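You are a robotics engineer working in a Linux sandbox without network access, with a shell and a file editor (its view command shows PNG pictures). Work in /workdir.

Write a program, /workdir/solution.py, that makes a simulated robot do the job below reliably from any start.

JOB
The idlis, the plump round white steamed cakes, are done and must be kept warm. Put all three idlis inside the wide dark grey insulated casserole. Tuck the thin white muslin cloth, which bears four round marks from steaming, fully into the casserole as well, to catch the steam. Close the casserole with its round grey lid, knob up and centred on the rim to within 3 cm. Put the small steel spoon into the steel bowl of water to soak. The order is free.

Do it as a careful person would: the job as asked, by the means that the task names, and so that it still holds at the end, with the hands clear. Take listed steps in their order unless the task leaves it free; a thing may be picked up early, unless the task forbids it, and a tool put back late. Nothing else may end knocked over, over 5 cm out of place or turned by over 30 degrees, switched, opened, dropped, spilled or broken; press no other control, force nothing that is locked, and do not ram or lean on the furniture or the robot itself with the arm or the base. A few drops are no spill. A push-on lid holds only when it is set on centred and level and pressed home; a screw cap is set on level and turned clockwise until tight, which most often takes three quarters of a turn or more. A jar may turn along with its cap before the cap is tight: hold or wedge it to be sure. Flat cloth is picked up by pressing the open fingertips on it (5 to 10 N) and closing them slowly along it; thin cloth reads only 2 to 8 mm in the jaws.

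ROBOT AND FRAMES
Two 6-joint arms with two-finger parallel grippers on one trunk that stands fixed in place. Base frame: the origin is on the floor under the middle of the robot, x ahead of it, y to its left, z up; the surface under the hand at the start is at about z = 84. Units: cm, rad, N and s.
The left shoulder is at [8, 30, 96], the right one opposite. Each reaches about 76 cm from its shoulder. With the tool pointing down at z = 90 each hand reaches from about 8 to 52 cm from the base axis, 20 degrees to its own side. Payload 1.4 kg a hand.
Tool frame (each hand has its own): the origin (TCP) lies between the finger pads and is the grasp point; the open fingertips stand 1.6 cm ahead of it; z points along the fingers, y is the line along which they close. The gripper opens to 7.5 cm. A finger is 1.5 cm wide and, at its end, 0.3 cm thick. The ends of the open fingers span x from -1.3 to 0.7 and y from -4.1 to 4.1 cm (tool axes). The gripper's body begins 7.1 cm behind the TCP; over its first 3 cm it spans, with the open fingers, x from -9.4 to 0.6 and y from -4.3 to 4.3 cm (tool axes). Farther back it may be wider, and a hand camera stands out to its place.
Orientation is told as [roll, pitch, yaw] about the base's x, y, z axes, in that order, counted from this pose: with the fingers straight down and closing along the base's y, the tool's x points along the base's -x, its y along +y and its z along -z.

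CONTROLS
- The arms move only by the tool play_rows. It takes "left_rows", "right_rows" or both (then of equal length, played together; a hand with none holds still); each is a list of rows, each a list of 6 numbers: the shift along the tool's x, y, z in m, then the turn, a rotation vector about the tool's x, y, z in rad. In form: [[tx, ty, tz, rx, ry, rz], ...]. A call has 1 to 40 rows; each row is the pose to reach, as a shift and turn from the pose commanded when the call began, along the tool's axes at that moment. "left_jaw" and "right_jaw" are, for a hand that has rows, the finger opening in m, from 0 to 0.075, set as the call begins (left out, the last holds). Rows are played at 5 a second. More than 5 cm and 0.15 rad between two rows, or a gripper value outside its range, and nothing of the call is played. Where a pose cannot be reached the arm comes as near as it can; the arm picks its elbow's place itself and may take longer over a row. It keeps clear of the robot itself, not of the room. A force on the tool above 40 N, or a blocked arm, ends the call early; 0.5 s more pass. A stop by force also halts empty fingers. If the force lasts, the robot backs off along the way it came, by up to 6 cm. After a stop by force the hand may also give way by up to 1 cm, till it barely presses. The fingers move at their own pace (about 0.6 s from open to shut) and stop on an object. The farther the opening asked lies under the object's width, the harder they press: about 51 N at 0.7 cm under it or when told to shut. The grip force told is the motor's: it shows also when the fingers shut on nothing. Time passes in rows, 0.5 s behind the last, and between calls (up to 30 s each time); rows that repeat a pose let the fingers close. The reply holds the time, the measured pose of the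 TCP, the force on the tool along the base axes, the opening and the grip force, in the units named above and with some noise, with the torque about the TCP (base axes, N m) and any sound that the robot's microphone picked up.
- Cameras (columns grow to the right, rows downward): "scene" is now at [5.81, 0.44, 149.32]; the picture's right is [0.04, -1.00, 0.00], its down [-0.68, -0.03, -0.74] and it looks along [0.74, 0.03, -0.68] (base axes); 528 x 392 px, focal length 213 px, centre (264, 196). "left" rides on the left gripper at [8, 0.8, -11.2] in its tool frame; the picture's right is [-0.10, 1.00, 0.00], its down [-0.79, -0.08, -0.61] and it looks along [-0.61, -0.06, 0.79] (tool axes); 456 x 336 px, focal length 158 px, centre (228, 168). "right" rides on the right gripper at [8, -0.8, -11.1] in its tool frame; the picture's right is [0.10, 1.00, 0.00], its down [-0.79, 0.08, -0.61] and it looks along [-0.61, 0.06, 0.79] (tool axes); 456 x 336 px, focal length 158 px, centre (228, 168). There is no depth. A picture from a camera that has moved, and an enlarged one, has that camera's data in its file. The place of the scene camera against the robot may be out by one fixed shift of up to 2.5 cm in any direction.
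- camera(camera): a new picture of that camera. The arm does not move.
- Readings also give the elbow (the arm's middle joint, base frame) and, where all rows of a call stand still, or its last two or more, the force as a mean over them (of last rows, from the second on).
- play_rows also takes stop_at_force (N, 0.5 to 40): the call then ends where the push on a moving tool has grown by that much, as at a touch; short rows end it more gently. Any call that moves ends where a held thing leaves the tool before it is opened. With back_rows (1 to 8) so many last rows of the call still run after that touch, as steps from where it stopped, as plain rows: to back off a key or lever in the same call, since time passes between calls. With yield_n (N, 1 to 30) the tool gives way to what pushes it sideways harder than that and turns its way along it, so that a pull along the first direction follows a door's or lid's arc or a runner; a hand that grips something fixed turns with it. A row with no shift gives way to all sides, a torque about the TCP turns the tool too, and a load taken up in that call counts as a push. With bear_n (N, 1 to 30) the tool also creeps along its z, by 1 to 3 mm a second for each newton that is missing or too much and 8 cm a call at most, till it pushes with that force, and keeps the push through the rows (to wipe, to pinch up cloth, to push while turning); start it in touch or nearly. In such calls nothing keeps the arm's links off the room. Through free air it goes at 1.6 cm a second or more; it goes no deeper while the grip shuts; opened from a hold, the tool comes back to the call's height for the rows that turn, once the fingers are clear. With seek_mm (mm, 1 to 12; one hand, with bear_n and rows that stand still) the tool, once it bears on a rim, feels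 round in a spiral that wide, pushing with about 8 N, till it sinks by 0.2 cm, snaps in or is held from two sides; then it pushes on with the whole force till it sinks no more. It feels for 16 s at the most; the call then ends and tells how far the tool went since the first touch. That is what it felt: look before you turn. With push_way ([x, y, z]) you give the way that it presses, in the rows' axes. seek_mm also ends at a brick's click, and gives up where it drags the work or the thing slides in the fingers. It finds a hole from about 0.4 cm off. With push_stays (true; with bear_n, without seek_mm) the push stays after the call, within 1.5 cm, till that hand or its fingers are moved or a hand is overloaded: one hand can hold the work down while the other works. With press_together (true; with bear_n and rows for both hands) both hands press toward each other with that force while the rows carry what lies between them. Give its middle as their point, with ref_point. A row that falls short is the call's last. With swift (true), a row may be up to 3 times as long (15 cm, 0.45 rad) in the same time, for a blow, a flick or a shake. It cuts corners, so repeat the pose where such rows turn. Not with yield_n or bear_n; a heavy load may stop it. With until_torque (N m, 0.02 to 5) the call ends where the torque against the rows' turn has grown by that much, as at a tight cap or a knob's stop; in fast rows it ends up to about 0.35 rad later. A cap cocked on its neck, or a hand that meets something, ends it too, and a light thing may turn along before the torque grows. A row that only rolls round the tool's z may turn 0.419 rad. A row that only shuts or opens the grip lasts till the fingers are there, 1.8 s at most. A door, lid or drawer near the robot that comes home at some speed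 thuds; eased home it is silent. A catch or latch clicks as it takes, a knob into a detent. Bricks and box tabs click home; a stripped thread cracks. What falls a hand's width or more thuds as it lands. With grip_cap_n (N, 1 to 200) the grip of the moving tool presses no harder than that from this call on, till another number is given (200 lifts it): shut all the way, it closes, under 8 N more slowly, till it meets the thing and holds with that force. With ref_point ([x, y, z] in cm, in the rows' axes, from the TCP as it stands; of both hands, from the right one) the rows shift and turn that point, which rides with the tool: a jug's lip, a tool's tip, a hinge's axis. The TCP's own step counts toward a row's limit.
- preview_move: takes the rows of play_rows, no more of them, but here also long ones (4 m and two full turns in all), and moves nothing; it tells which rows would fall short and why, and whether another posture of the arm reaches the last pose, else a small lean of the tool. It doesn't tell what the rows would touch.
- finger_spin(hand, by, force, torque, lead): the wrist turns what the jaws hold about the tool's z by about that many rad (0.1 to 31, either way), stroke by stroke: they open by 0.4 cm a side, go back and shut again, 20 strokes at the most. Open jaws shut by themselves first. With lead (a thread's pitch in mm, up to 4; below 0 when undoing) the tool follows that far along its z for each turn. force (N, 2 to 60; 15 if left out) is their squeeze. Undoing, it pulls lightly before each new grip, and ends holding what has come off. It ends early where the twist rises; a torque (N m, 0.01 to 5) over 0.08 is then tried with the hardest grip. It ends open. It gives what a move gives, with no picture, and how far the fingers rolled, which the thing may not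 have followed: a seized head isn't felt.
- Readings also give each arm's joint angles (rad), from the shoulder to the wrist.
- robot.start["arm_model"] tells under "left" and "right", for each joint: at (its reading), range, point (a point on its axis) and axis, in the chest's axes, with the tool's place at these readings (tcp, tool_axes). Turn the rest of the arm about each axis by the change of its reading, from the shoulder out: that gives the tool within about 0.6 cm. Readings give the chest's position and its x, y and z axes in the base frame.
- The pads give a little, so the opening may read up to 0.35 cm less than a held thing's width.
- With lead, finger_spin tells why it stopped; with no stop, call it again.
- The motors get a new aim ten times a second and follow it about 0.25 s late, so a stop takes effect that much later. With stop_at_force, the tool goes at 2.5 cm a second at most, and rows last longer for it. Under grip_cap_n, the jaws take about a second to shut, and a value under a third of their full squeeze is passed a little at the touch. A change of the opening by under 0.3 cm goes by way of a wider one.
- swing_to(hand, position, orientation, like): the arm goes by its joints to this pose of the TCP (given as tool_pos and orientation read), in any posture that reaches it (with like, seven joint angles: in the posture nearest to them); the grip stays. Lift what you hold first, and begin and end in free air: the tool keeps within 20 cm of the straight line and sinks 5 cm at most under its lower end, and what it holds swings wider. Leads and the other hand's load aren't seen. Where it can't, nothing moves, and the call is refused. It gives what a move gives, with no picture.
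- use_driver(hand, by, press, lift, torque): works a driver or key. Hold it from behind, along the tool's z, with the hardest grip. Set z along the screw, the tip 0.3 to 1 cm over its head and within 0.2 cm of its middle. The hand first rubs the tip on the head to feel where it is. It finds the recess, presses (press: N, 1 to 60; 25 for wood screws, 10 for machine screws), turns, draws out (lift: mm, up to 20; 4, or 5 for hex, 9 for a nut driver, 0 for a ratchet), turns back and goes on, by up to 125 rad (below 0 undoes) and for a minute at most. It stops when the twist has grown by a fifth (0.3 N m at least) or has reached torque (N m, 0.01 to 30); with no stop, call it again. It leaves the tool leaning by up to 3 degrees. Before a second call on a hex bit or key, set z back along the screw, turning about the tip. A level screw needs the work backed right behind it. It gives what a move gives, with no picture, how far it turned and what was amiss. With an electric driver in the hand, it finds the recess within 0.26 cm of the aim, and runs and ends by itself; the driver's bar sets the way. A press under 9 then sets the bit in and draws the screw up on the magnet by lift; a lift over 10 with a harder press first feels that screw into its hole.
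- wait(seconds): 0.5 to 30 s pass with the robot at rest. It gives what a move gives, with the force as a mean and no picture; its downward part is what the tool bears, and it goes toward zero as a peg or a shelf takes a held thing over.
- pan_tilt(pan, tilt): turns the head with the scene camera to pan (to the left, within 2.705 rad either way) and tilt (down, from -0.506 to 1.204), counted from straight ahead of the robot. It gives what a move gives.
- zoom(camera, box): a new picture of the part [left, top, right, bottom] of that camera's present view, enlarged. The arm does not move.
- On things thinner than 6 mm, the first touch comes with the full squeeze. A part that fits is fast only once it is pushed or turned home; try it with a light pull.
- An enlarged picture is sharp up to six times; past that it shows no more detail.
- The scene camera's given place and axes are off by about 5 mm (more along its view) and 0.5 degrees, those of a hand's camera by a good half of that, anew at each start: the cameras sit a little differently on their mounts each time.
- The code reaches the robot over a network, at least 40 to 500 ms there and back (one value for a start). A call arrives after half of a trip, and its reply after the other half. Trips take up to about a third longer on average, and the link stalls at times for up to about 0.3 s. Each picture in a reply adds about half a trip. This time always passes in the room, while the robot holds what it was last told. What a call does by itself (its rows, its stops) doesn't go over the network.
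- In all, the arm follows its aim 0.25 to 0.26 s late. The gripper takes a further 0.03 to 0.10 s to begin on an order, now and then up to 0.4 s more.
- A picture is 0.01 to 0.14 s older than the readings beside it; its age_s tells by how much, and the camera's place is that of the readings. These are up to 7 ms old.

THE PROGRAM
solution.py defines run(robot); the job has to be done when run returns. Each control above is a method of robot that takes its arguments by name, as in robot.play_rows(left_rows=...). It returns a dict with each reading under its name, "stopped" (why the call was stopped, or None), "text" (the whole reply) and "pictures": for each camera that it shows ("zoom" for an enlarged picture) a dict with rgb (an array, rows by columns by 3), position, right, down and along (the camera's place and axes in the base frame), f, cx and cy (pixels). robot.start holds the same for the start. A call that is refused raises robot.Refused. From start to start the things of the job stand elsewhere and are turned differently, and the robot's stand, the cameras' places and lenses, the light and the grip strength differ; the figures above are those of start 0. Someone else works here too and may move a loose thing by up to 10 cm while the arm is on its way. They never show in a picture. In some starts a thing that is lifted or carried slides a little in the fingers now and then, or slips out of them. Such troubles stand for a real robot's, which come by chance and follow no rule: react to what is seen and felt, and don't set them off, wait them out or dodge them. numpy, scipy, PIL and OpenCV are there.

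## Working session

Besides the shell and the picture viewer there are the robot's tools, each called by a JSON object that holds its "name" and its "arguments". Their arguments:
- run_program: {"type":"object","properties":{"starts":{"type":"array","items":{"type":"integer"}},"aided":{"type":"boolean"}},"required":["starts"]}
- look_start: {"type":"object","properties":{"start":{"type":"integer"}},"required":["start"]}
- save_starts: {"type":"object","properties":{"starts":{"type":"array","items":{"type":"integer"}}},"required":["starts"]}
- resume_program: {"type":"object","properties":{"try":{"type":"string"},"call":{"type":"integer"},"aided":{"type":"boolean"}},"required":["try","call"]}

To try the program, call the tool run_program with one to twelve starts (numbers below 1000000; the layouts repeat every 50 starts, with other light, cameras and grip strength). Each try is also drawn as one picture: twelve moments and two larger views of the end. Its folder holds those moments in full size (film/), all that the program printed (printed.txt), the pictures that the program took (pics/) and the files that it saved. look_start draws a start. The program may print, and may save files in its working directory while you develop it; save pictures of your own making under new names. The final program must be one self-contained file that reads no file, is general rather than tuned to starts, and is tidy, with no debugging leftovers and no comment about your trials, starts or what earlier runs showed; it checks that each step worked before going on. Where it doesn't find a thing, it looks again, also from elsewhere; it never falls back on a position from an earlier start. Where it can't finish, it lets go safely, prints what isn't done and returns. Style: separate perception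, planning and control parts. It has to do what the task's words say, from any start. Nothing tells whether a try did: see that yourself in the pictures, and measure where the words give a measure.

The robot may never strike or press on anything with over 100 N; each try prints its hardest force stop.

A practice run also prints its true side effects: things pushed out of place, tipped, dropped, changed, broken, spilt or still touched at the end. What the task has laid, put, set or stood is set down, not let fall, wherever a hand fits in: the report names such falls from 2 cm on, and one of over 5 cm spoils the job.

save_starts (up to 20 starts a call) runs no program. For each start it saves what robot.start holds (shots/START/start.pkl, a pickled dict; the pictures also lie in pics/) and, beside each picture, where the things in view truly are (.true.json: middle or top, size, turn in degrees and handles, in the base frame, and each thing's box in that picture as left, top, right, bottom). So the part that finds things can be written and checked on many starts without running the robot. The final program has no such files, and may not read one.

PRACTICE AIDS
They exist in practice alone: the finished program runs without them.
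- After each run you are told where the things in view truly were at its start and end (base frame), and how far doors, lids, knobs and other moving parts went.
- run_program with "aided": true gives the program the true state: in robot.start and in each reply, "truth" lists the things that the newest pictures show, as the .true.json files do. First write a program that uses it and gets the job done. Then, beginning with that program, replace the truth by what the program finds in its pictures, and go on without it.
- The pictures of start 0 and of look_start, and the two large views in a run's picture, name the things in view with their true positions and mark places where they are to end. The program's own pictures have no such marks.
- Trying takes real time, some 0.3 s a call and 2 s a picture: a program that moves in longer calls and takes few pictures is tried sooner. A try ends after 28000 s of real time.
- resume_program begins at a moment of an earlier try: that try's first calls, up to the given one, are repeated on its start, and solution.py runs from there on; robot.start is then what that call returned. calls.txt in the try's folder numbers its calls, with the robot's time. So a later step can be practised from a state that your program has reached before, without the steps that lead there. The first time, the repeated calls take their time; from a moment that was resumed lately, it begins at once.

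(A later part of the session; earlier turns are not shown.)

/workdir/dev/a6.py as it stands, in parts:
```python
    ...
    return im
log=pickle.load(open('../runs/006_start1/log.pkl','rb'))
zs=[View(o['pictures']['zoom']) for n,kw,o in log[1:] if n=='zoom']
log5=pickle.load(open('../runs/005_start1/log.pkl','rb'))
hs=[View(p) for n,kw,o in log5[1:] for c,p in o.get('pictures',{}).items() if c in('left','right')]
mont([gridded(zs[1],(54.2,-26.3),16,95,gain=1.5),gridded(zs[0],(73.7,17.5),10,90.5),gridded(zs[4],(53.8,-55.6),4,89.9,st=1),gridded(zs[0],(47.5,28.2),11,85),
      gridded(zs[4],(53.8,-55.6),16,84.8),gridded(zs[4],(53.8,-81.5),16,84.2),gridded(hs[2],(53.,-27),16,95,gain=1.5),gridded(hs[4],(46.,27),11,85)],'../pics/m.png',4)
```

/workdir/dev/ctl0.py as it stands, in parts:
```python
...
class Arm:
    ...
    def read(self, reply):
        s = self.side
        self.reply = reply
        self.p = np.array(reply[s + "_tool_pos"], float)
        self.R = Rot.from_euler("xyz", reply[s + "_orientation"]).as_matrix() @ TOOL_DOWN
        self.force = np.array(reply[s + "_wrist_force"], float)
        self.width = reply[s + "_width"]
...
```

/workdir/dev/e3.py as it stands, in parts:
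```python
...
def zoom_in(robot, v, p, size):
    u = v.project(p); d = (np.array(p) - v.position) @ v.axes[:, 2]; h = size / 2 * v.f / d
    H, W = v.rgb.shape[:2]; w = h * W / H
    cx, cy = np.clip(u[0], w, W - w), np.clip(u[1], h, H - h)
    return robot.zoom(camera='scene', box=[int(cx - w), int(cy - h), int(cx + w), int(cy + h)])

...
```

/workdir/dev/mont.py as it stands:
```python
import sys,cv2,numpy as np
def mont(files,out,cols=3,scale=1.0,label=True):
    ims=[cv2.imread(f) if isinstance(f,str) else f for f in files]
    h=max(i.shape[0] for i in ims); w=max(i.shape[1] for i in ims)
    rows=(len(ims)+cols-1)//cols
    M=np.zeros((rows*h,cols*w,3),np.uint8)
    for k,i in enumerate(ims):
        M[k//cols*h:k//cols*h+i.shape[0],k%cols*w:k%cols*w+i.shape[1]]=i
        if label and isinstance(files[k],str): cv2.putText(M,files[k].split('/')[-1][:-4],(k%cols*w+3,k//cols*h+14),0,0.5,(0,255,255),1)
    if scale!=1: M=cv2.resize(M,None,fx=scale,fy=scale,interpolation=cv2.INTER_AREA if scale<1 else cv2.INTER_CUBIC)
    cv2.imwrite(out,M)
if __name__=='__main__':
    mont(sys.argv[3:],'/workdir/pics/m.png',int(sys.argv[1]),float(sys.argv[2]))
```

View /workdir/pics/m.png

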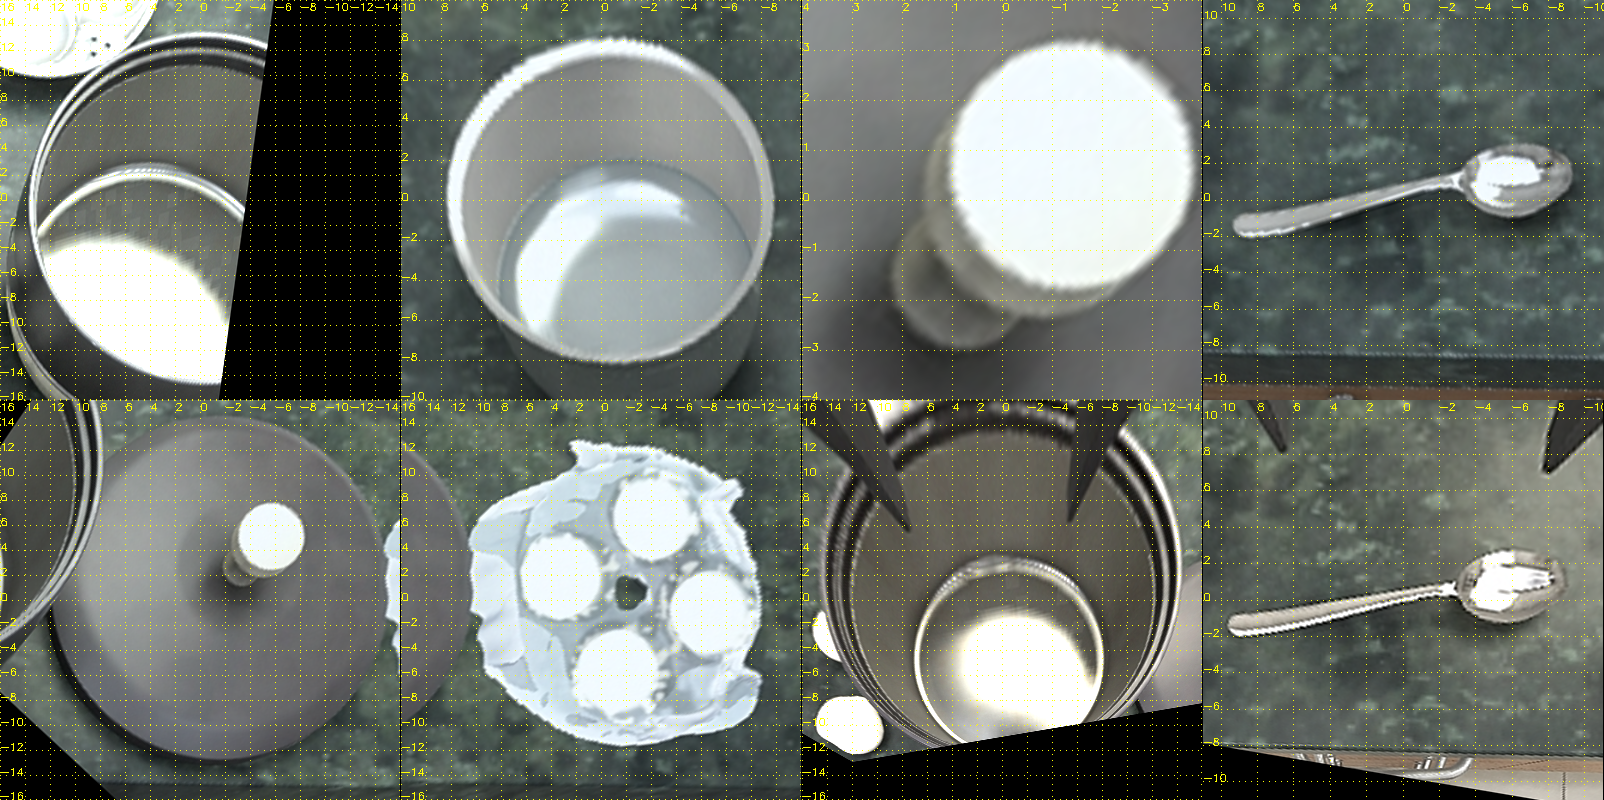

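```bash
cd /workdir/dev; cat > p1_common.py <<'E'
"""Keep the idlis warm: idlis and muslin into the casserole, lid on, spoon into the water.

The head camera maps the mottled counter top. Matching each hand picture against that map
gives the true pose of the hand, which the motor readings only roughly tell. Lengths are in
cm, angles in rad, forces in N, all in the base frame unless said otherwise.
"""
import copy
from dataclasses import dataclass

import cv2
import numpy as np
from scipy import ndimage
from scipy.optimize import least_squares
from scipy.signal import fftconvolve
from scipy.spatial.transform import Rotation

COUNTER_Z = 84.0

CASSEROLE_RADIUS, CASSEROLE_INNER, CASSEROLE_LIP = 14.35, 12.2, 14.0
CASSEROLE_FLOOR_Z, CASSEROLE_SEAT_Z, CASSEROLE_TOP_Z = 85.2, 94.3, 95.0
LID_RADIUS, LID_EDGE_HEIGHT, LID_HEIGHT, KNOB_RADIUS = 13.55, 0.6, 5.9, 2.42
BOWL_RADIUS, BOWL_FLOOR_RADIUS, BOWL_FLOOR_Z, BOWL_TOP_Z = 8.1, 5.6, 84.4, 90.5
IDLI_RADIUS, IDLI_HALF_HEIGHT = 3.7, 1.3
SPOON_LENGTH, SPOON_HEIGHT = 18.9, 1.0

JAW_OPEN = 7.5
TOOL_DOWN = np.diag([-1.0, 1.0, -1.0])
UP = np.array([0.0, 0.0, 1.0])


class Trouble(Exception):
    """A step did not work out; the message says how."""


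def rotation(vector):
    return Rotation.from_rotvec(vector).as_matrix()


def rotvec(matrix):
    return Rotation.from_matrix(matrix).as_rotvec()


def turn_z(angle):
    return rotation(np.multiply.outer(angle, UP))


def unit(v):
    v = np.asarray(v, float)
    return v / (np.linalg.norm(v, axis=-1, keepdims=True) + 1e-12)


def direction(angle):
    return np.stack([np.cos(angle), np.sin(angle)], -1)


def at_height(xy, z):
    xy = np.asarray(xy, float)[..., :2]
    return np.concatenate([xy, np.broadcast_to(z, xy.shape[:-1])[..., None]], -1)


def apart(a, b):
    """Horizontal distance."""
    return np.linalg.norm(np.asarray(a)[..., :2] - np.asarray(b)[..., :2], axis=-1)

E
cat > p2_perception.py <<'E'

# --------------------------------------------------------------------------- perception

class View:
    """A picture with its pinhole camera."""

    def __init__(self, picture):
        self.rgb = np.ascontiguousarray(picture["rgb"], np.uint8)
        self.position = np.array(picture["position"], float)
        axes = np.array([picture["right"], picture["down"], picture["along"]], float).T
        self.axes = Rotation.from_matrix(axes).as_matrix()
        self.f = float(picture["f"])
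        self.centre = np.array([picture["cx"], picture["cy"]], float) - 0.5
        self.clear = np.ones(self.rgb.shape[:2], np.uint8)

    def placed(self, position, axes):
        other = copy.copy(self)
        other.position, other.axes = position, axes
        return other

    def nudged(self, change):
        return self.placed(self.position + change[:3], rotation(change[3:]) @ self.axes)

    def depth(self, points):
        return (np.asarray(points, float) - self.position) @ self.axes[:, 2]

    def project(self, points):
        local = (np.asarray(points, float) - self.position) @ self.axes
        return self.f * local[..., :2] / np.maximum(local[..., 2:], 0.05) + self.centre

    def rays(self, pixels):
        flat = (np.asarray(pixels, float) - self.centre) / self.f
        return np.concatenate([flat, np.ones_like(flat[..., :1])], -1) @ self.axes.T

    def on_plane(self, pixels, z):
        rays = self.rays(pixels)
        return self.position + rays * ((z - self.position[2]) / np.minimum(rays[..., 2:], -1e-3))

    def seen_on(self, points, z):
        """Where the lines of sight through these points meet the plane at height z."""
        rays = np.asarray(points, float) - self.position
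        return self.position + rays * ((z - self.position[2]) / np.minimum(rays[..., 2:], -1e-3))

    def sample(self, points):
        """Colours at a two-dimensional array of points, and which of them are in clear view."""
        uv = self.project(points).astype(np.float32)
        colours = cv2.remap(self.rgb, uv[..., 0], uv[..., 1], cv2.INTER_LINEAR, borderMode=cv2.BORDER_REPLICATE)
        seen = cv2.remap(self.clear, uv[..., 0], uv[..., 1], cv2.INTER_NEAREST) > 0
        return colours.astype(np.float32), seen & (self.depth(points) > 1.0)

    def hide(self, points):
        """Marks the outline of these points as blocked."""
        hull = cv2.convexHull(np.clip(self.project(points), -3000, 3000).astype(np.int32))
        cv2.fillConvexPoly(self.clear, hull, 0)


class Overhead:
    """A view resampled onto a horizontal plane; rows run along x and columns along y."""

    def __init__(self, view, low, high, z, cell, coarsest=0.6):
        self.origin, self.z, self.cell = np.array(low[:2], float), z, cell
        self.shape = tuple(np.round((np.array(high[:2]) - self.origin) / cell).astype(int))
        self.points = at_height(self.xy(np.stack(np.indices(self.shape), -1)), z)
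        self.rgb, self.seen = view.sample(self.points)
        depth = np.maximum(view.depth(self.points), 0.1)
        self.grain = np.sqrt(depth ** 3 / max(view.position[2] - z, 0.1)) / view.f
        self.seen &= self.grain < coarsest
        self.light = np.log(self.rgb.mean(-1) + 8.0)

    @classmethod
    def around(cls, view, centre, half, z, cell):
        return cls(view, np.array(centre[:2]) - half, np.array(centre[:2]) + half, z, cell)

    def xy(self, index):
        return self.origin + self.cell * np.asarray(index)

    def smooth(self, image, sigma, mask=None):
        weight = (self.seen if mask is None else mask).astype(np.float32)
        sigma = sigma / self.cell
        total = cv2.GaussianBlur(weight, (0, 0), sigma)
        return cv2.GaussianBlur(image.astype(np.float32) * weight, (0, 0), sigma) / (total + 1e-5)

    def green(self, sigma=0.3):
        log = np.log(self.rgb + 6.0)
        return self.smooth(log @ np.float32([-0.6, 1.0, -0.4]), sigma)

    def mottle(self, mask):
        """The fine pattern of the surface with light and contrast evened out."""
        detail = self.smooth(self.light, 0.2, mask) - self.smooth(self.light, 0.9, mask)
        return (mask * detail / np.sqrt(self.smooth(detail ** 2, 1.2, mask) + 1e-4)).astype(np.float32)

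    def edges(self):
        """Edge field: the phase is twice the gradient's angle and the size saturates at 1."""
        field = 0
        for channel in (self.smooth(self.light, 0.15), 4.0 * self.green()):
            gx, gy = np.gradient(channel, self.cell)
            field = field + (gx + 1j * gy) ** 2
        field = self.smooth(field.real, 0.15) + 1j * self.smooth(field.imag, 0.15)
        return field / (np.abs(field) + 0.08) * ndimage.binary_erosion(self.seen, iterations=2)

    def stencil(self, offsets, weights):
        """A kernel holding the weights at the given offsets from its middle."""
        half = int(np.abs(offsets).max() / self.cell) + 2
        kernel = np.zeros((2 * half + 1,) * 2, np.result_type(weights, float))
        index = np.round(offsets / self.cell).astype(int) + half
        np.add.at(kernel, (index[:, 0], index[:, 1]), weights)
        return kernel

    def correlate(self, image, offsets, weights):
        return fftconvolve(image, self.stencil(offsets, weights)[::-1, ::-1], mode="same").real

    def ring_match(self, radius):
        """For each cell, how well a circle about it follows edges."""
        angles = np.linspace(0, 2 * np.pi, 720, endpoint=False)
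        offsets = radius * direction(angles)
        share = self.correlate(self.seen.astype(float), offsets, np.full(720, 1 / 720))
        return self.correlate(self.edges(), offsets, np.exp(-2j * angles) / 720) / np.maximum(share, 0.6)

    def peaks(self, score, spacing, count):
        best = (score == ndimage.maximum_filter(score, int(2 * spacing / self.cell) + 1)) & (score > 0)
        index = np.argwhere(best)
        return [(self.xy(i), score[tuple(i)]) for i in index[np.argsort(-score[best])[:count]]]


class CounterMap:
    """The counter's mottled pattern seen from above, against which cameras are located."""

    LOW, HIGH, CELL = np.array([26.0, -118.0]), np.array([104.0, 70.0]), 0.2
    PATCH = 13

    def __init__(self):
        shape = tuple(np.round((self.HIGH - self.LOW) / self.CELL).astype(int))
        self.pattern = np.zeros(shape, np.float32)
        self.grain = np.full(shape, np.inf)

    def add(self, view, things=None):
        """Takes in a head picture. Things are point sets that hide the counter; without them colour decides."""
        top = Overhead(view, self.LOW, self.HIGH, COUNTER_Z, self.CELL)
        green = top.green(0.5)
        typical = np.median(green[top.seen])
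        covered = (green < typical - (0.035 if things is None else 0.13)).astype(np.uint8)
        for points in things or []:
            index = (view.seen_on(points, COUNTER_Z)[:, 1::-1] - self.LOW[::-1]) / self.CELL
            cv2.fillConvexPoly(covered, cv2.convexHull(index.astype(np.int32)), 1)
        bare = top.seen & ~ndimage.binary_dilation(covered, iterations=3)
        better = bare & (top.grain < self.grain)
        self.pattern[better], self.grain[better] = top.mottle(bare)[better], top.grain[better]

    def matches(self, view, search):
        """Pixels of the view and the counter points that they show."""
        top = Overhead(view, self.LOW, self.HIGH, COUNTER_Z, self.CELL, coarsest=0.45)
        h, s = self.PATCH, int(search / self.CELL)
        glaring = top.smooth(top.light, 0.3) > np.log(215.0)
        pattern = top.mottle(top.seen & ~glaring)
        usable = ndimage.uniform_filter(np.float32(top.seen & ~glaring), 2 * h + 1) > 0.8
        usable &= ndimage.uniform_filter(np.float32(np.isfinite(self.grain)), 2 * h + 1) > 0.7
        spots = np.argwhere(usable[::7, ::7]) * 7
        spots = spots[np.argsort(top.grain[tuple(spots.T)] * np.random.default_rng(0).uniform(0.4, 1, len(spots)))]
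        known = np.pad(self.pattern, h + s)
        pattern = np.pad(pattern, h)
        seen, true = [], []
        for i, j in spots[:260]:
            fit = cv2.matchTemplate(known[i:i + 2 * (h + s) + 1, j:j + 2 * (h + s) + 1],
                                    pattern[i:i + 2 * h + 1, j:j + 2 * h + 1], cv2.TM_CCOEFF_NORMED)
            a, b = np.unravel_index(fit.argmax(), fit.shape)
            if fit[a, b] > 0.45 and 0 < a < 2 * s and 0 < b < 2 * s:
                seen.append(top.xy([i, j]))
                true.append(top.xy([i + a - s + vertex(fit[a - 1:a + 2, b]), j + b - s + vertex(fit[a, b - 1:b + 2])]))
        seen, true = np.reshape(seen, (-1, 2)), np.reshape(true, (-1, 2))
        return view.project(at_height(seen, COUNTER_Z)), true

    def locate(self, view, shift=1.5, turn=0.06):
        """The view with its camera where the pattern says it is, or None. Shift and turn are the expected errors."""
        spread = np.repeat([shift, turn], 3)
        change = np.zeros(6)
        for search in (5.0, 1.6, 0.8):
            pixels, true = self.matches(view.nudged(change), search)
            if len(true) < 12:
                return None

            def miss(c):
                return view.nudged(c).on_plane(pixels, COUNTER_Z)[:, :2] - true

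            if search > 2:
                change = consensus(miss, spread)
            for scale in (3.0, 1.0):
                change = least_squares(lambda c: np.r_[miss(c).ravel() / 0.1, 2 * c / spread], change,
                                       loss="cauchy", f_scale=scale, x_scale=spread, max_nfev=12).x
        agreed = np.linalg.norm(miss(change), axis=1) < 0.2
        self.debug = (agreed.sum(), len(agreed))
        if agreed.sum() < 20 or agreed.mean() < 0.4 or np.abs(change / spread).max() > 3.5:
            return None
        return view.nudged(change)


def vertex(three):
    """Offset of the top of the parabola through three samples."""
    return 0.5 * (three[0] - three[2]) / min(three[0] - 2 * three[1] + three[2], -1e-6)


def consensus(miss, spread, trials=600):
    """The small camera change on which most matches agree, from random triples of them."""
    base = miss(np.zeros(6))
    slope = np.stack([(miss(step) - base) / 0.05 for step in np.diag(0.05 * spread)], -1)
    picks = np.random.default_rng(0).integers(len(base), size=(trials, 3))
    rows, right = slope[picks].reshape(trials, 6, 6), -base[picks].reshape(trials, 6, 1)
    transposed = rows.transpose(0, 2, 1)
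    guesses = np.linalg.solve(transposed @ rows + 0.03 * np.eye(6), transposed @ right)[..., 0]
    left = np.linalg.norm(base + np.einsum("nik,tk->tni", slope, guesses), axis=-1)
    return guesses[np.exp(-(left / 0.4) ** 2).sum(1).argmax()] * spread


def radial_profiles(view, centre, z, radii, count=120):
    """Log brightness along rays from a centre, one ray to a row, and which rays are in clear view."""
    angles = np.linspace(0, 2 * np.pi, count, endpoint=False)
    points = np.asarray(centre)[:2] + direction(angles)[:, None] * radii[None, :, None]
    colours, seen = view.sample(at_height(points, z))
    return angles, colours, seen.all(1)


def fit_circle(view, centre, z, radius, band, feature):
    """Centre, radius and support of the circle along which feature(colours, step) peaks."""
    size = radius
    for width in (band, band / 2):
        radii = np.arange(size - width, size + width, 0.04)
        angles, colours, seen = radial_profiles(view, centre, z, radii)
        if seen.sum() < 30:
            return np.asarray(centre)[:2], radius, 0.0
        rim = (centre[:2] + direction(angles) * radii[feature(colours).argmax(1), None])[seen]
        fit = least_squares(lambda c: np.r_[apart(rim, c) - c[2], (c[2] - radius) * 0.3], np.r_[centre[:2], size],
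                            loss="cauchy", f_scale=0.08).x
        centre, size = fit[:2], fit[2]
    return centre, size, np.mean(np.abs(apart(rim, centre) - size) < 0.15)


def darkening(colours):
    return -ndimage.gaussian_filter1d(colours.mean(-1), 2.0, axis=1, order=1, mode="nearest")


def bright_line(colours):
    return -ndimage.gaussian_filter1d(np.log(colours.mean(-1) + 8), 3.0, axis=1, order=2, mode="nearest")


def disc_level(view, centre, z, inner, outer):
    """Colours that are in view within a horizontal annulus."""
    angles = np.linspace(0, 2 * np.pi, 48, endpoint=False)
    points = np.asarray(centre)[:2] + direction(angles)[:, None] * np.linspace(inner, outer, 6)[None, :, None]
    colours, seen = view.sample(at_height(points, z))
    return colours[seen] if seen.mean() > 0.3 else np.full((1, 3), np.nan)


def ring_candidates(view, near, span, z, radius, count=4):
    top = Overhead.around(view, near, span + radius + 1, z, 0.2)
    score = top.ring_match(radius) * (apart(top.points, near) < span)
    return top.peaks(score, 2.0, count)


def find_casserole(view, near, span):
    for centre, score in ring_candidates(view, near, span, CASSEROLE_TOP_Z, CASSEROLE_LIP, 1):
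        centre, radius, support = fit_circle(view, centre, CASSEROLE_TOP_Z, CASSEROLE_LIP, 0.7, bright_line)
        DEBUG.append(('cas', round(score, 2), radius.round(2), round(support, 2)))
        if score > 0.45:
            return centre
    return None


def find_bowl(view, near, span):
    for centre, score in ring_candidates(view, near, span, BOWL_TOP_Z, BOWL_RADIUS, 3):
        centre, radius, support = fit_circle(view, centre, BOWL_TOP_Z, BOWL_RADIUS, 0.7, darkening)
        DEBUG.append(('bowl', round(score, 2), radius.round(2), round(support, 2)))
        if score > 0.45 and support > 0.5:
            return centre
    return None


def find_knob(view, near, span, foot_z=COUNTER_Z):
    """The middle of a level lid whose edge rests at foot_z, from its pale knob and its outline."""
    z = foot_z + LID_HEIGHT
    outline = Overhead.around(view, near, span + LID_RADIUS + 1, foot_z + LID_EDGE_HEIGHT, 0.2)
    rim = ndimage.maximum_filter(outline.ring_match(LID_RADIUS), 7)
    found = []
    for centre, score in ring_candidates(view, near, span, z, KNOB_RADIUS, 12):
        index = np.round((centre - outline.origin) / outline.cell).astype(int)
        found.append((score + rim[tuple(index)], score, centre))
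    for total, score, centre in sorted(found, key=lambda f: -f[0])[:2]:
        centre, radius, support = fit_circle(view, centre, z, KNOB_RADIUS, 0.6, darkening)
        DEBUG.append(('knob', round(score, 2), round(total - score, 2), radius.round(2), round(support, 2)))
        if score > 0.5 and total - score > 0.2 and support > 0.5:
            return centre
    return None


@dataclass
class Idli:
    centre: np.ndarray
    outline: np.ndarray


def trace_idli(view, centre, z):
    """The outline of a white round thing on the dark counter, or None."""
    radii = np.arange(1.6, 6.0, 0.04)
    for _ in range(2):
        angles, colours, _ = radial_profiles(view, centre, z, radii, 72)
        points = at_height(centre + direction(angles)[:, None] * radii[None, :, None], z)
        seen = view.sample(points)[1]
        drop = darkening(colours) * ndimage.binary_erosion(seen, np.ones((1, 7)), border_value=1)
        reach = ndimage.median_filter(radii[drop.argmax(1)], 5, mode="wrap")
        index = (drop * (np.abs(radii - reach[:, None]) < 0.3)).argmax(1)
        rays = np.arange(72)
        inside = colours[rays, np.maximum(index - 14, 0)].mean(-1)
        outside = colours[rays, np.minimum(index + 14, len(radii) - 1)].mean(-1)
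        good = (outside < 0.75 * inside) & seen[rays, np.minimum(index + 5, len(radii) - 1)]
        if good.mean() < 0.7:
            return None
        outline = points[rays, index, :2][good]
        centre = least_squares(lambda c: apart(outline, c) - c[2], np.r_[centre, IDLI_RADIUS]).x[:2]
    sizes = apart(outline, centre)
    body = disc_level(view, centre, z, 0.0, 2.4).mean(-1)
    ground = disc_level(view, centre, z, 4.9, 5.6).mean(-1)
    DEBUG.append(('idli', centre.round(0), sizes.mean().round(2), sizes.std().round(2), (np.percentile(body, 5) / np.median(body)).round(2), (np.median(ground) / np.median(body)).round(2)))
    if (3.1 < sizes.mean() < 4.5 and sizes.std() < 0.5 and np.percentile(body, 5) > 0.7 * np.median(body)
            and np.median(ground) < 0.62 * np.median(body)):
        return Idli(centre, outline)
    return None


def find_idlis(view, near, span, rest_z=COUNTER_Z):
    z = rest_z + IDLI_HALF_HEIGHT
    top = Overhead.around(view, near, span + 7, z, 0.25)
    blob = (top.smooth(top.light, 1.6) - top.smooth(top.light, 4.0)) * top.seen * (apart(top.points, near) < span)
    idlis = []
    for centre, score in top.peaks(blob, 2.5, 14):
        idli = trace_idli(view, centre, z) if score > 0.12 else None
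        if idli is not None and all(apart(idli.centre, other.centre) > 4 for other in idlis):
            idlis.append(idli)
    return idlis


@dataclass
class Spoon:
    centre: np.ndarray
    heading: float


SPOON_STATIONS = np.array([-9.45, -9.0, -7.5, -4.0, 0.0, 2.8, 3.4, 4.2, 5.2, 6.2, 7.4, 8.6, 9.2, 9.45])
SPOON_HALF_WIDTHS = np.array([0.1, 0.55, 0.68, 0.55, 0.4, 0.35, 0.75, 1.5, 1.88, 1.95, 1.75, 1.2, 0.6, 0.1])


def find_spoon(view, near, span):
    """The spoon's middle and the heading from its handle to its head."""
    along = np.linspace(-9.4, 9.4, 150)
    half = np.interp(along, SPOON_STATIONS, SPOON_HALF_WIDTHS)
    side = along + 1j * half
    normal = 1j * np.gradient(side)
    normal /= np.abs(normal)
    border, normals = np.r_[side, side.conj()], np.r_[normal, normal.conj()]
    inside = np.r_[along + 0.5j * half, along - 0.5j * half]
    outside = border + 0.7 * normals

    def best(top, headings, centre, limit):
        edges, green = top.edges(), top.green(0.2)
        found = []
        for heading in headings:
            spin = np.exp(1j * heading)
            flat = [np.c_[(part * spin).real, (part * spin).imag] for part in (border, np.r_[inside, outside])]
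            shape = top.correlate(edges, flat[0], (normals * spin).conj() ** 2 / 300)
            colour = top.correlate(green, flat[1], np.repeat([-1, 1], 300) / 300)
            score = (shape + np.clip(6 * colour, -0.25, 0.25)) * (apart(top.points, centre) < limit)
            index = np.unravel_index(score.argmax(), top.shape)
            found.append((score[index], heading, top.xy(index)))
        return max(found, key=lambda f: f[0])

    z = COUNTER_Z + SPOON_HEIGHT
    _, heading, centre = best(Overhead.around(view, near, span + 10, z, 0.25), np.radians(np.arange(0, 360, 4)), near, span)
    fine = Overhead.around(view, centre, 13, z, 0.1)
    score, heading, centre = best(fine, heading + np.radians(np.r_[-4:4.1, 177:183.1]), centre, 2.5)
    DEBUG.append(('spoon', round(score, 2)))
    return Spoon(centre, heading) if score > 0.5 else None


FINGERTIPS = np.array([[0.6, -3.85, 1.6], [0.6, 3.85, 1.6]])


def fingertip_pixels(view, expected):
    """The pixels of the two dark fingertips, which point up in the picture, or None."""
    light = cv2.GaussianBlur(np.log(view.rgb.mean(-1) + 8), (0, 0), 1.0)
    size = view.f / 158.0
    tips = []
    for (u, v), outward in zip(expected, (-1, 1)):
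        left, top = int(u - 16 * size), int(v - 14 * size)
        window = light[top:int(v + 30 * size), left:int(u + 16 * size)]
        seed = (int(26 * size + v - top), int(u - left + outward * 7 * size))
        dark, ground = window[seed], np.median(window[:int(10 * size)])
        labels, _ = ndimage.label(window < np.log((np.exp(dark) + np.exp(ground)) / 2))
        rows, columns = np.nonzero(labels == labels[seed])
        if ground < dark + 0.35 or rows.min() == 0:
            return None
        end = rows < rows.min() + 1.5 * size
        tips.append([left + columns[end].mean(), top + rows.min() - 0.5])
    return np.array(tips)
E
cat > t1.py <<'E'
DEBUG=[]
for f in ('p1_common','p2_perception'): exec(open(f+'.py').read())
import pickle,time,json,sys
np.set_printoptions(suppress=True,precision=2,linewidth=200)
def truth(s):
    T={'idli':[]}
    for c in ('scene','left','right'):
        for t in json.load(open(f'../shots/{s}/pics/000_{c}.true.json'))['things']:
            if 'centre' not in t: continue
            if t['name']=='idli':
                if c=='scene': T['idli'].append(np.array(t['centre']))
            else: T[t['name']]=np.array(t['centre']); T[t['name']+'_yaw']=t.get('yaw')
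    return T
if __name__=='__main__':
  for s in (0,2,3,4,5,11,17,18):
    log=pickle.load(open(f'../runs/007_start{s}/log.pkl','rb')); T=truth(s)
    zs=[View(o['pictures']['zoom']) for n,kw,o in log[1:] if n=='zoom' and kw['camera']=='scene']
    t0=time.time()
    M=CounterMap(); M.add(zs[0]); M.add(zs[1]); v=M.locate(zs[2],1.5,0.015)
    print(s,'head2',M.debug,v.position-zs[2].position,np.degrees(rotvec(v.axes@zs[2].axes.T)),round(time.time()-t0,1)); zs[2]=v
    DEBUG.clear()
    e=lambda a,b: None if a is None else (a-b[:2]).round(2)
    c=find_casserole(zs[1],[52,-25],25); b=find_bowl(zs[0],[66,20],28); k=find_knob(zs[2],[55,-55],25); I=find_idlis(zs[1],[50,-5],35); sp=find_spoon(zs[0],[50,28],25)
    print('  cas',e(c,T['insulated casserole']),'bowl',e(b,T['water bowl']),'knob',e(k,T['casserole lid']),'idli',[e(i.centre,min(T['idli'],key=lambda p:apart(p,i.centre))).tolist() for i in I],'spoon',e(sp.centre,T['spoon']),round((np.degrees(sp.heading)-T['spoon_yaw']+180)%360-180),round(time.time()-t0,1))
    print('  ',' '.join(str(x) for d in DEBUG for x in d))
E
python3 t1.py
```

```text
0 head2 (np.int64(190), 226) [-0.   -0.83 -0.13] [-0.17  0.18  0.18] 1.1
  cas [-0.74 -0.69] bowl [-0.82  0.01] knob [-1.07 -0.86] idli [[-0.88, -0.3], [-1.01, -0.48]] spoon [-0.7  0. ] 3 3.9
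   cas 0.95 14.09 0.93 bowl 0.95 8.17 0.99 knob 0.95 0.67 2.42 1.0 idli [39. -0.] 4.08 0.27 0.94 0.28 idli [51. -0.] 3.68 0.06 0.87 0.35 idli [81. -5.] 3.84 0.83 0.63 0.45 spoon 1.14
2 head2 (np.int64(121), 184) [-0.53 -0.52 -0.06] [0.48 0.01 0.19] 0.8
  cas [ 0.46 -0.5 ] bowl [0.95 0.3 ] knob [-0.11 -0.77] idli [[0.39, 0.07], [0.69, 0.14], [0.43, -0.17]] spoon [0.85 0.75] 4 3.4
   cas 0.91 14.27 0.98 bowl 0.94 8.28 0.87 knob 0.96 0.67 2.44 1.0 idli [ 45. -10.] 4.1 0.27 0.96 0.26 idli [51.  1.] 3.75 0.12 0.93 0.28 idli [ 57. -10.] 3.72 0.04 0.92 0.34 spoon 1.15
3 head2 (np.int64(113), 179) [ 0.02 -1.26 -0.7 ] [-0.18 -0.49  0.47] 1.1
  cas [ 1.31 -1.23] bowl [ 0.33 -0.08] knob [ 1.31 -1.87] idli [[0.32, -0.77], [0.36, -0.54], [0.34, -0.81]] spoon [-0.3  0.3] -3 3.5
   cas 0.94 14.09 0.73 bowl 0.95 8.22 0.98 knob 0.95 0.52 2.46 1.0 idli [45. -6.] 4.13 0.27 0.96 0.28 idli [51.  6.] 3.77 0.12 0.94 0.27 idli [57. -6.] 3.75 0.05 0.93 0.34 idli [ 78. -23.] 2.38 0.67 0.4 0.76 spoon 1.14
4 head2 (np.int64(224), 224) [-0.09 -0.24  0.08] [ 0.11  0.06 -0.02] 0.9
  cas [ 0.94 -1.14] bowl [ 2.35 -0.54] knob [ 1.22 -1.97] idli [[1.64, -0.94], [1.96, -0.88], [1.69, -1.22]] spoon [ 2.2 -0.4] 4 3.3
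   cas 0.91 13.64 0.86 bowl 0.94 8.28 1.0 knob 0.95 0.76 2.45 0.99 idli [ 47. -11.] 4.11 0.26 0.91 0.2 idli [53.  0.] 3.76 0.13 0.94 0.23 idli [ 59. -11.] 3.74 0.04 0.88 0.24 spoon 1.15
5 head2 (np.int64(216), 230) [-0.44 -0.82 -0.24] [ 0.33 -0.07 -0.04] 0.9
  cas [0.11 0.78] bowl [1.14 1.83] knob [0.29 0.12] idli [[0.51, 1.19], [0.63, 0.99]] spoon [0.6  1.95] 2 3.3
   cas 0.96 13.78 0.78 bowl 0.92 8.36 0.98 knob 0.92 0.7 2.46 1.0 idli [41.  1.] 4.14 0.27 0.86 0.25 idli [53.  1.] 3.74 0.05 0.79 0.39 idli [81. -3.] 3.64 0.68 0.65 0.5 spoon 1.14
11 head2 (np.int64(132), 173) [-0.33 -0.25 -0.7 ] [-0.32 -0.9   0.32] 1.2
  cas [ 1.78 -1.16] bowl [ 0.92 -0.71] knob [ 1.8 -1.7] idli [[1.28, -0.81], [1.28, -0.87], [1.14, -0.99]] spoon [ 0.9 -0.9] 5 4.1
   cas 0.95 14.08 0.89 bowl 0.95 8.09 0.91 knob 0.95 0.67 2.48 1.0 idli [46. -6.] 4.07 0.25 0.93 0.3 idli [52.  5.] 3.71 0.13 0.92 0.26 idli [58. -6.] 3.69 0.05 0.88 0.4 spoon 1.15
17 head2 (np.int64(253), 256) [-0.01 -0.03 -0.27] [ 0.19  0.15 -0.08] 1.1
  cas [-0.47  0.61] bowl [-0.38  0.93] knob [-0.57  0.81] idli [[-0.4, 0.75], [-0.52, 0.59]] spoon [-0.35  1.15] 1 4.6
   cas 0.91 14.01 1.0 bowl 0.96 8.16 0.98 knob 0.95 0.81 2.4 1.0 idli [40.  1.] 4.05 0.27 0.82 0.24 idli [51.  1.] 3.67 0.06 0.89 0.28 spoon 1.16
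18 head2 (np.int64(143), 193) [-0.62 -1.02 -1.24] [ 0.09 -0.62  0.33] 1.2
  cas [ 1.61 -0.66] bowl [ 2.33 -0.19] knob [ 1.22 -1.55] idli [[1.47, -0.44], [1.76, -0.36], [1.57, -0.71]] spoon [1.5 0.4] -3 4.6
   cas 0.94 13.88 0.54 bowl 0.88 8.33 1.0 knob 0.95 0.69 2.46 1.0 idli [46. -6.] 4.13 0.26 0.95 0.31 idli [53.  6.] 3.78 0.13 0.92 0.3 idli [59. -6.] 3.76 0.04 0.91 0.39 spoon 1.14
```

```bash
cd /workdir/dev; cat > a7.py <<'E'
exec(open('t1.py').read().split("if __name__")[0])
from mont import mont
log=pickle.load(open('../runs/006_start1/log.pkl','rb')); T=truth(1)
zs=[View(o['pictures']['zoom']) for n,kw,o in log[1:] if n=='zoom']
M=CounterMap(); M.add(zs[0]); M.add(zs[1])
v=M.locate(zs[11]); print(M.debug)
log5=pickle.load(open('../runs/005_start1/log.pkl','rb'))
hs=[View(p) for n,kw,o in log5[1:] for c,p in o.get('pictures',{}).items() if c in('left','right')]
h=M.locate(hs[4]); sp=find_spoon(h,[47,28],5); print(sp)
a=direction(np.radians(-82)); 
def side(v,c,a,s0,s1,z0,z1,cell):
    S,Z=np.meshgrid(np.arange(s0,s1,cell),np.arange(z1,z0,-cell)); im=v.sample(at_height(c+a*S[...,None],Z))[0][...,::-1].astype(np.uint8).copy()
    for z in range(int(z0)+1,int(z1)): im[int((z1-z)/cell),::6]=(0,255,255); cv2.putText(im,str(z),(0,int((z1-z)/cell)),0,.35,(0,255,255))
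    for s in range(int(s0)+1,int(s1)): im[::6,int((s-s0)/cell)]=(0,255,255); cv2.putText(im,str(s),(int((s-s0)/cell),10),0,.35,(0,255,255))
    return im
ims=[side(v,np.array([46.2,27.4])+[1.1,0.8],a,-11,11,83,88,0.03)]
k=M.locate(zs[3],1.5,.015); M.add(k); k=M.locate(zs[4],1.5,.015); M.add(k); kn=find_knob(k,[53,-57],10)
v=M.locate(zs[9]); print(M.debug,kn)
if v is not None: ims.append(side(v,kn,unit(np.cross(np.r_[kn-v.position[:2],0],UP))[:2],-11,11,84,91,0.03))
for s in (2,3,4,5,18):
    log=pickle.load(open(f'../runs/007_start{s}/log.pkl','rb')); T=truth(s)
    z=[View(o['pictures']['zoom']) for n,kw,o in log[1:] if n=='zoom' and kw['camera']=='scene'][1]
    c=ring_candidates(z,[52,-25],25,95,14,1)[0][0]
    ang,col,seen=radial_profiles(z,c,95,np.arange(11,16,0.04),733)
    im=(col.transpose(1,0,2)[::-1,:,::-1]*1.5).clip(0,255).astype(np.uint8).copy(); im[50,::8]=(0,255,255); ims.append(im)
mont([np.vstack([i[:,:733] for i in ims[:2]]),np.vstack(ims[2:])],'../pics/m.png',2)
E
python3 a7.py
```

```text
(np.int64(165), 171)
Spoon(centre=array([47.85, 28.05]), heading=np.float64(4.869468613064179))
(np.int64(9), 13) [ 52.68 -56.07]
```

View /workdir/pics/m.png

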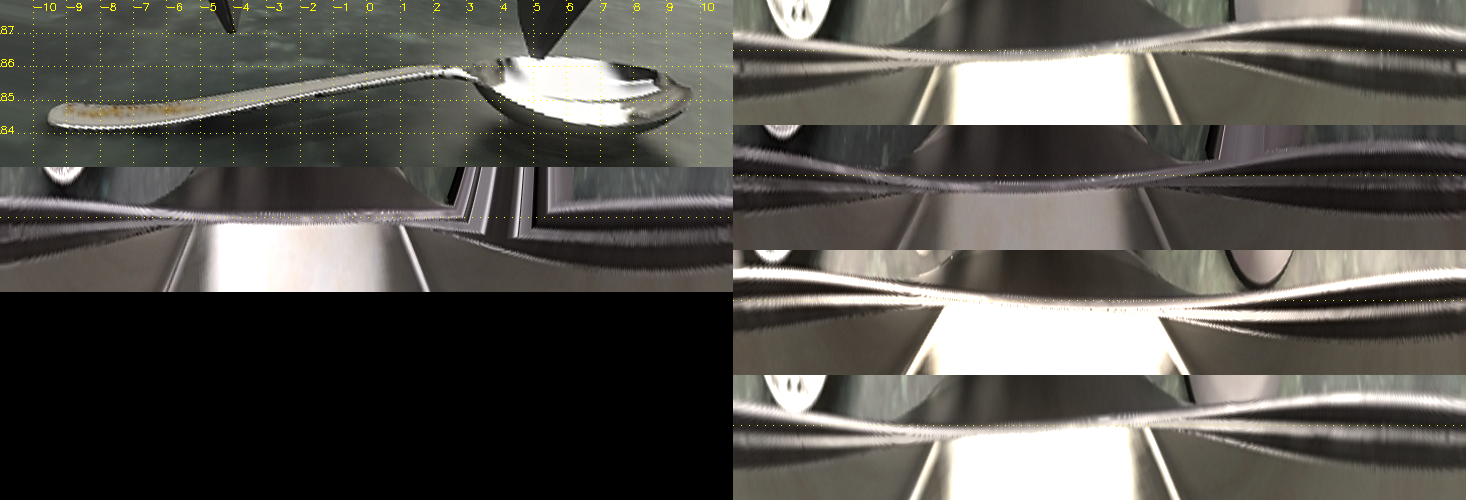

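```bash
cd /workdir/dev; python3 - <<'E'
s=open('p2_perception.py').read()
a=s.index('def find_casserole'); b=s.index('def find_bowl')
s=s[:a]+'''def fit_lip(view, centre):
    """The casserole's bright outer lip, told from the seat just inside it by its size."""
    radii = np.arange(11.5, 17.0, 0.04)
    angles, colours, seen = radial_profiles(view, centre, CASSEROLE_TOP_Z, radii)
    ridge = np.tanh(bright_line(colours) / 0.01) * seen[:, None]
    steps = np.arange(-1.6, 1.61, 0.08)
    options = np.stack(np.meshgrid(steps, steps, CASSEROLE_LIP + np.arange(-0.1, 0.41, 0.1)), -1).reshape(-1, 3)
    index = np.round((options[:, 2:] + options[:, :2] @ direction(angles).T - radii[0]) / 0.04).astype(int)
    best = options[ridge[np.arange(len(angles)), np.clip(index, 0, len(radii) - 1)].sum(1).argmax()]
    return fit_circle(view, centre + best[:2], CASSEROLE_TOP_Z, best[2], 0.35, bright_line)


def find_casserole(view, near, span):
    for centre, score in ring_candidates(view, near, span, CASSEROLE_TOP_Z, CASSEROLE_LIP, 1):
        centre, radius, support = fit_lip(view, centre)
        DEBUG.append(('cas', round(score, 2), radius.round(2), round(support, 2)))
        if score > 0.6 and support > 0.5:
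            return centre
    return None


'''+s[b:]
s=s.replace('''def bright_line(colours):''','''def greening(colours):
    green = np.log(colours + 6) @ np.float32([-0.6, 1.0, -0.4])
    change = ndimage.gaussian_filter1d(green, 3.0, axis=1, order=1, mode="nearest")
    step = ndimage.gaussian_filter1d(np.log(colours.mean(-1) + 8), 2.0, axis=1, order=1, mode="nearest")
    return 4 * change + np.abs(step)


def bright_line(colours):''')
s=s.replace('''0.6, 0.1])

''','''0.6, 0.1])
SPOON_HEIGHTS = np.array([0.35, 0.35, 0.35, 0.8, 1.45, 1.7, 1.55, 1.5, 1.42, 1.35, 1.25, 1.1, 1.05, 1.0])

''',1)
a=s.index('    along = np.linspace(-9.4'); b=s.index('    z = COUNTER_Z + SPOON_HEIGHT')
s=s[:a]+'''    along = np.linspace(-9.4, 9.4, 150)
    half = np.interp(along, SPOON_STATIONS, SPOON_HALF_WIDTHS)
    heights = np.tile(COUNTER_Z + np.interp(along, SPOON_STATIONS, SPOON_HEIGHTS), 6)
    side = along + 1j * half
    normal = 1j * np.gradient(side) / np.abs(np.gradient(side))
    border, normals = np.r_[side, side.conj()], np.r_[normal, normal.conj()]
    model = np.r_[border, along + 0.5j * half, along - 0.5j * half, border + 0.7 * normals]

    def best(top, headings, centre, limit):
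        edges, green = top.edges(), top.green(0.2)
        found = []
        for heading in headings:
            spin = np.exp(1j * heading)
            points = at_height(centre[:2] + np.c_[(model * spin).real, (model * spin).imag], heights)
            flat = view.seen_on(points, top.z)[:, :2] - centre[:2]
            shape = top.correlate(edges, flat[:300], (normals * spin).conj() ** 2 / 300)
            colour = top.correlate(green, flat[300:], np.repeat([-1, 1], 300) / 300)
            score = (shape + np.clip(6 * colour, -0.25, 0.25)) * (apart(top.points, centre) < limit)
            index = np.unravel_index(score.argmax(), top.shape)
            found.append((score[index], heading, top.xy(index)))
        return max(found, key=lambda f: f[0])

'''+s[b:]
s=s.replace("np.radians(np.arange(0, 360, 4)), near, span)","np.radians(np.arange(0, 360, 4)),\n                              np.asarray(near), span)")
open('p2_perception.py','w').write(s)
E
cat > t2.py <<'E'
exec(open('t1.py').read().split("if __name__")[0])
for s in (0,2,3,4,5,11,17,18):
    log=pickle.load(open(f'../runs/007_start{s}/log.pkl','rb')); T=truth(s)
    zs=[View(o['pictures']['zoom']) for n,kw,o in log[1:] if n=='zoom' and kw['camera']=='scene']
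    M=CounterMap(); M.add(zs[0]); M.add(zs[1]); zs[2]=M.locate(zs[2],1.5,0.015)
    c=find_casserole(zs[1],[52,-25],25); b=find_bowl(zs[0],[66,20],28); k=find_knob(zs[2],[55,-55],25); I=find_idlis(zs[1],[50,-5],35); sp=find_spoon(zs[0],[50,28],25)
    P=[c,b,k,sp.centre]+[i.centre for i in I]; Q=[T['insulated casserole'],T['water bowl'],T['casserole lid'],T['spoon']]+[min(T['idli'],key=lambda p:apart(p,i.centre)) for i in I]
    H=[95,90.5,89.9,85]+[85.3]*len(I); V=[zs[1],zs[0],zs[2],zs[0]]+[zs[1]]*len(I)
    def res(x):
        out=[]
        for p,q,h,v in zip(P,Q,H,V):
            w=v.placed(v.position+x[:3],rotation([0,0,x[3]])@v.axes); out.append(w.on_plane(v.project(np.r_[p,h]),h)[:2]-q[:2])
        return np.ravel(out)
    x=least_squares(res,np.zeros(4)).x
    rc=fit_lip(zs[1],c)[1]; rb=fit_circle(zs[0],b,90.5,8.1,.5,darkening)[1]; cl,rl,sl=fit_circle(zs[2],k,84.6,13.55,.8,greening)
    tr=lambda r,z: r*(148-z+x[2])/(148-z)
    print(s,'shift',x[:3],np.degrees(x[3]).round(2),'res',res(x)[:8],'radii',np.array([tr(rc,95),tr(rb,90.5),tr(rl,84.6)]),cl-k,round(sl,2),round((np.degrees(sp.heading)-T['spoon_yaw']+180)%360-180))
    for n,kw,o in log[1:3]:
        v=View(o['pictures']['zoom']); sd=kw['camera']
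        st=log[0][2]; v0=View(st['pictures'][sd]); R0=Rotation.from_euler('xyz',st[sd+'_orientation']).as_matrix()@TOOL_DOWN
        mp=R0.T@(v0.position-st[sd+'_tool_pos']); mR=R0.T@v0.axes
    for n,kw,o in log:
      if n=='zoom' and kw['camera']!='scene':
        sd=kw['camera']; v=View(o['pictures']['zoom'])
        st=log[0][2]; v0=View(st['pictures'][sd]); R0=Rotation.from_euler('xyz',st[sd+'_orientation']).as_matrix()@TOOL_DOWN
        w=v.placed(R0.T@(v0.position-st[sd+'_tool_pos']),R0.T@v0.axes)
        px=fingertip_pixels(w,w.project(FINGERTIPS))
        if px is not None:
            r=w.rays(px); print('    ',sd,(w.position+r*((1.6-w.position[2])/r[:,2:]))[:,:2].ravel(),end='')
    print()
E
python3 t2.py
```

```text
0 shift [ 1.36  0.29 -0.67] 0.08 res [ 0.19 -0.08 -0.23  0.08 -0.14 -0.01  0.2   0.08] radii [13.89  8.07 13.5 ] [ 0.33 -0.34] 0.84 1Traceback (most recent call last):
  File "/workdir/dev/t2.py", line 19, in <module>
    v=View(o['pictures']['zoom']); sd=kw['camera']
           ~~~~~~~~~~~~~^^^^^^^^
KeyError: 'zoom'
```

```bash
cd /workdir/dev; python3 - <<'E'
s=open('t2.py').read()
a=s.index("    for n,kw,o in log[1:3]:"); b=s.index("    for n,kw,o in log:\n")
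open('t2.py','w').write(s[:a]+s[b:])
E
python3 t2.py
```

```text
0 shift [ 1.36  0.29 -0.67] 0.08 res [ 0.19 -0.08 -0.23  0.08 -0.14 -0.01  0.2   0.08] radii [13.89  8.07 13.5 ] [ 0.33 -0.34] 0.84 1
     right [ 0.7  -4.21  0.7   4.  ]     left [ 0.57 -3.67  0.62  4.31]
2 shift [ 0.22 -0.68 -1.02] 0.63 res [ 0.16 -0.06 -0.11  0.22 -0.17  0.03  0.   -0.  ] radii [13.98  8.14 13.59] [ 0.48 -0.34] 0.78 1
     right [ 0.6  -4.04  0.62  4.06]
3 shift [ 0.94  1.31 -1.56] -0.84 res [ 0.23  0.02 -0.38 -0.03 -0.13 -0.15 -0.04  0.17] radii [13.89  8.01 13.53] [ 0.47 -0.43] 0.83 0
     right [ 0.73 -3.68  0.71  4.19]
4 shift [-0.91  0.36 -1.14] 0.6 res [ 0.04 -0.01 -0.14  0.14 -0.1  -0.02  0.01 -0.  ] radii [14.    8.12 13.66] [ 0.43 -0.44] 0.92 2
     right [ 0.42 -4.17  0.36  3.61]
5 shift [ 0.45 -1.38 -1.49] 0.33 res [ 0.2  -0.06 -0.06  0.08 -0.16  0.08 -0.04  0.06] radii [13.89  8.14 13.54] [ 0.43 -0.28] 0.91 1
     right [ 0.27 -3.99  0.23  4.01]
11 shift [-0.77  1.53 -0.55] -0.66 res [ 0.25  0.08 -0.34  0.01 -0.06 -0.3   0.07 -0.18] radii [13.92  8.02 13.75] [ 0.44 -0.39] 0.79 2
     right [ 0.39 -4.16  0.39  3.94]     left [ 1.49 -5.09  0.81  3.64]
17 shift [ 0.62 -0.86 -0.22] 0.08 res [ 0.03 -0.13 -0.03  0.08 -0.05  0.17  0.03  0.16] radii [13.95  8.13 13.53] [ 0.44 -0.39] 0.95 1
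     right [ 0.57 -3.95  0.56  3.81]
18 shift [-0.49  0.05 -1.42] 0.39 res [ 0.23 -0.06 -0.16  0.04 -0.14  0.05 -0.09  0.27] radii [13.89  8.12 13.54] [ 0.51 -0.41] 0.83 -2
     right [ 0.65 -3.93  0.66  3.76]     left [ 1.86 -4.99  0.93  4.31]
```

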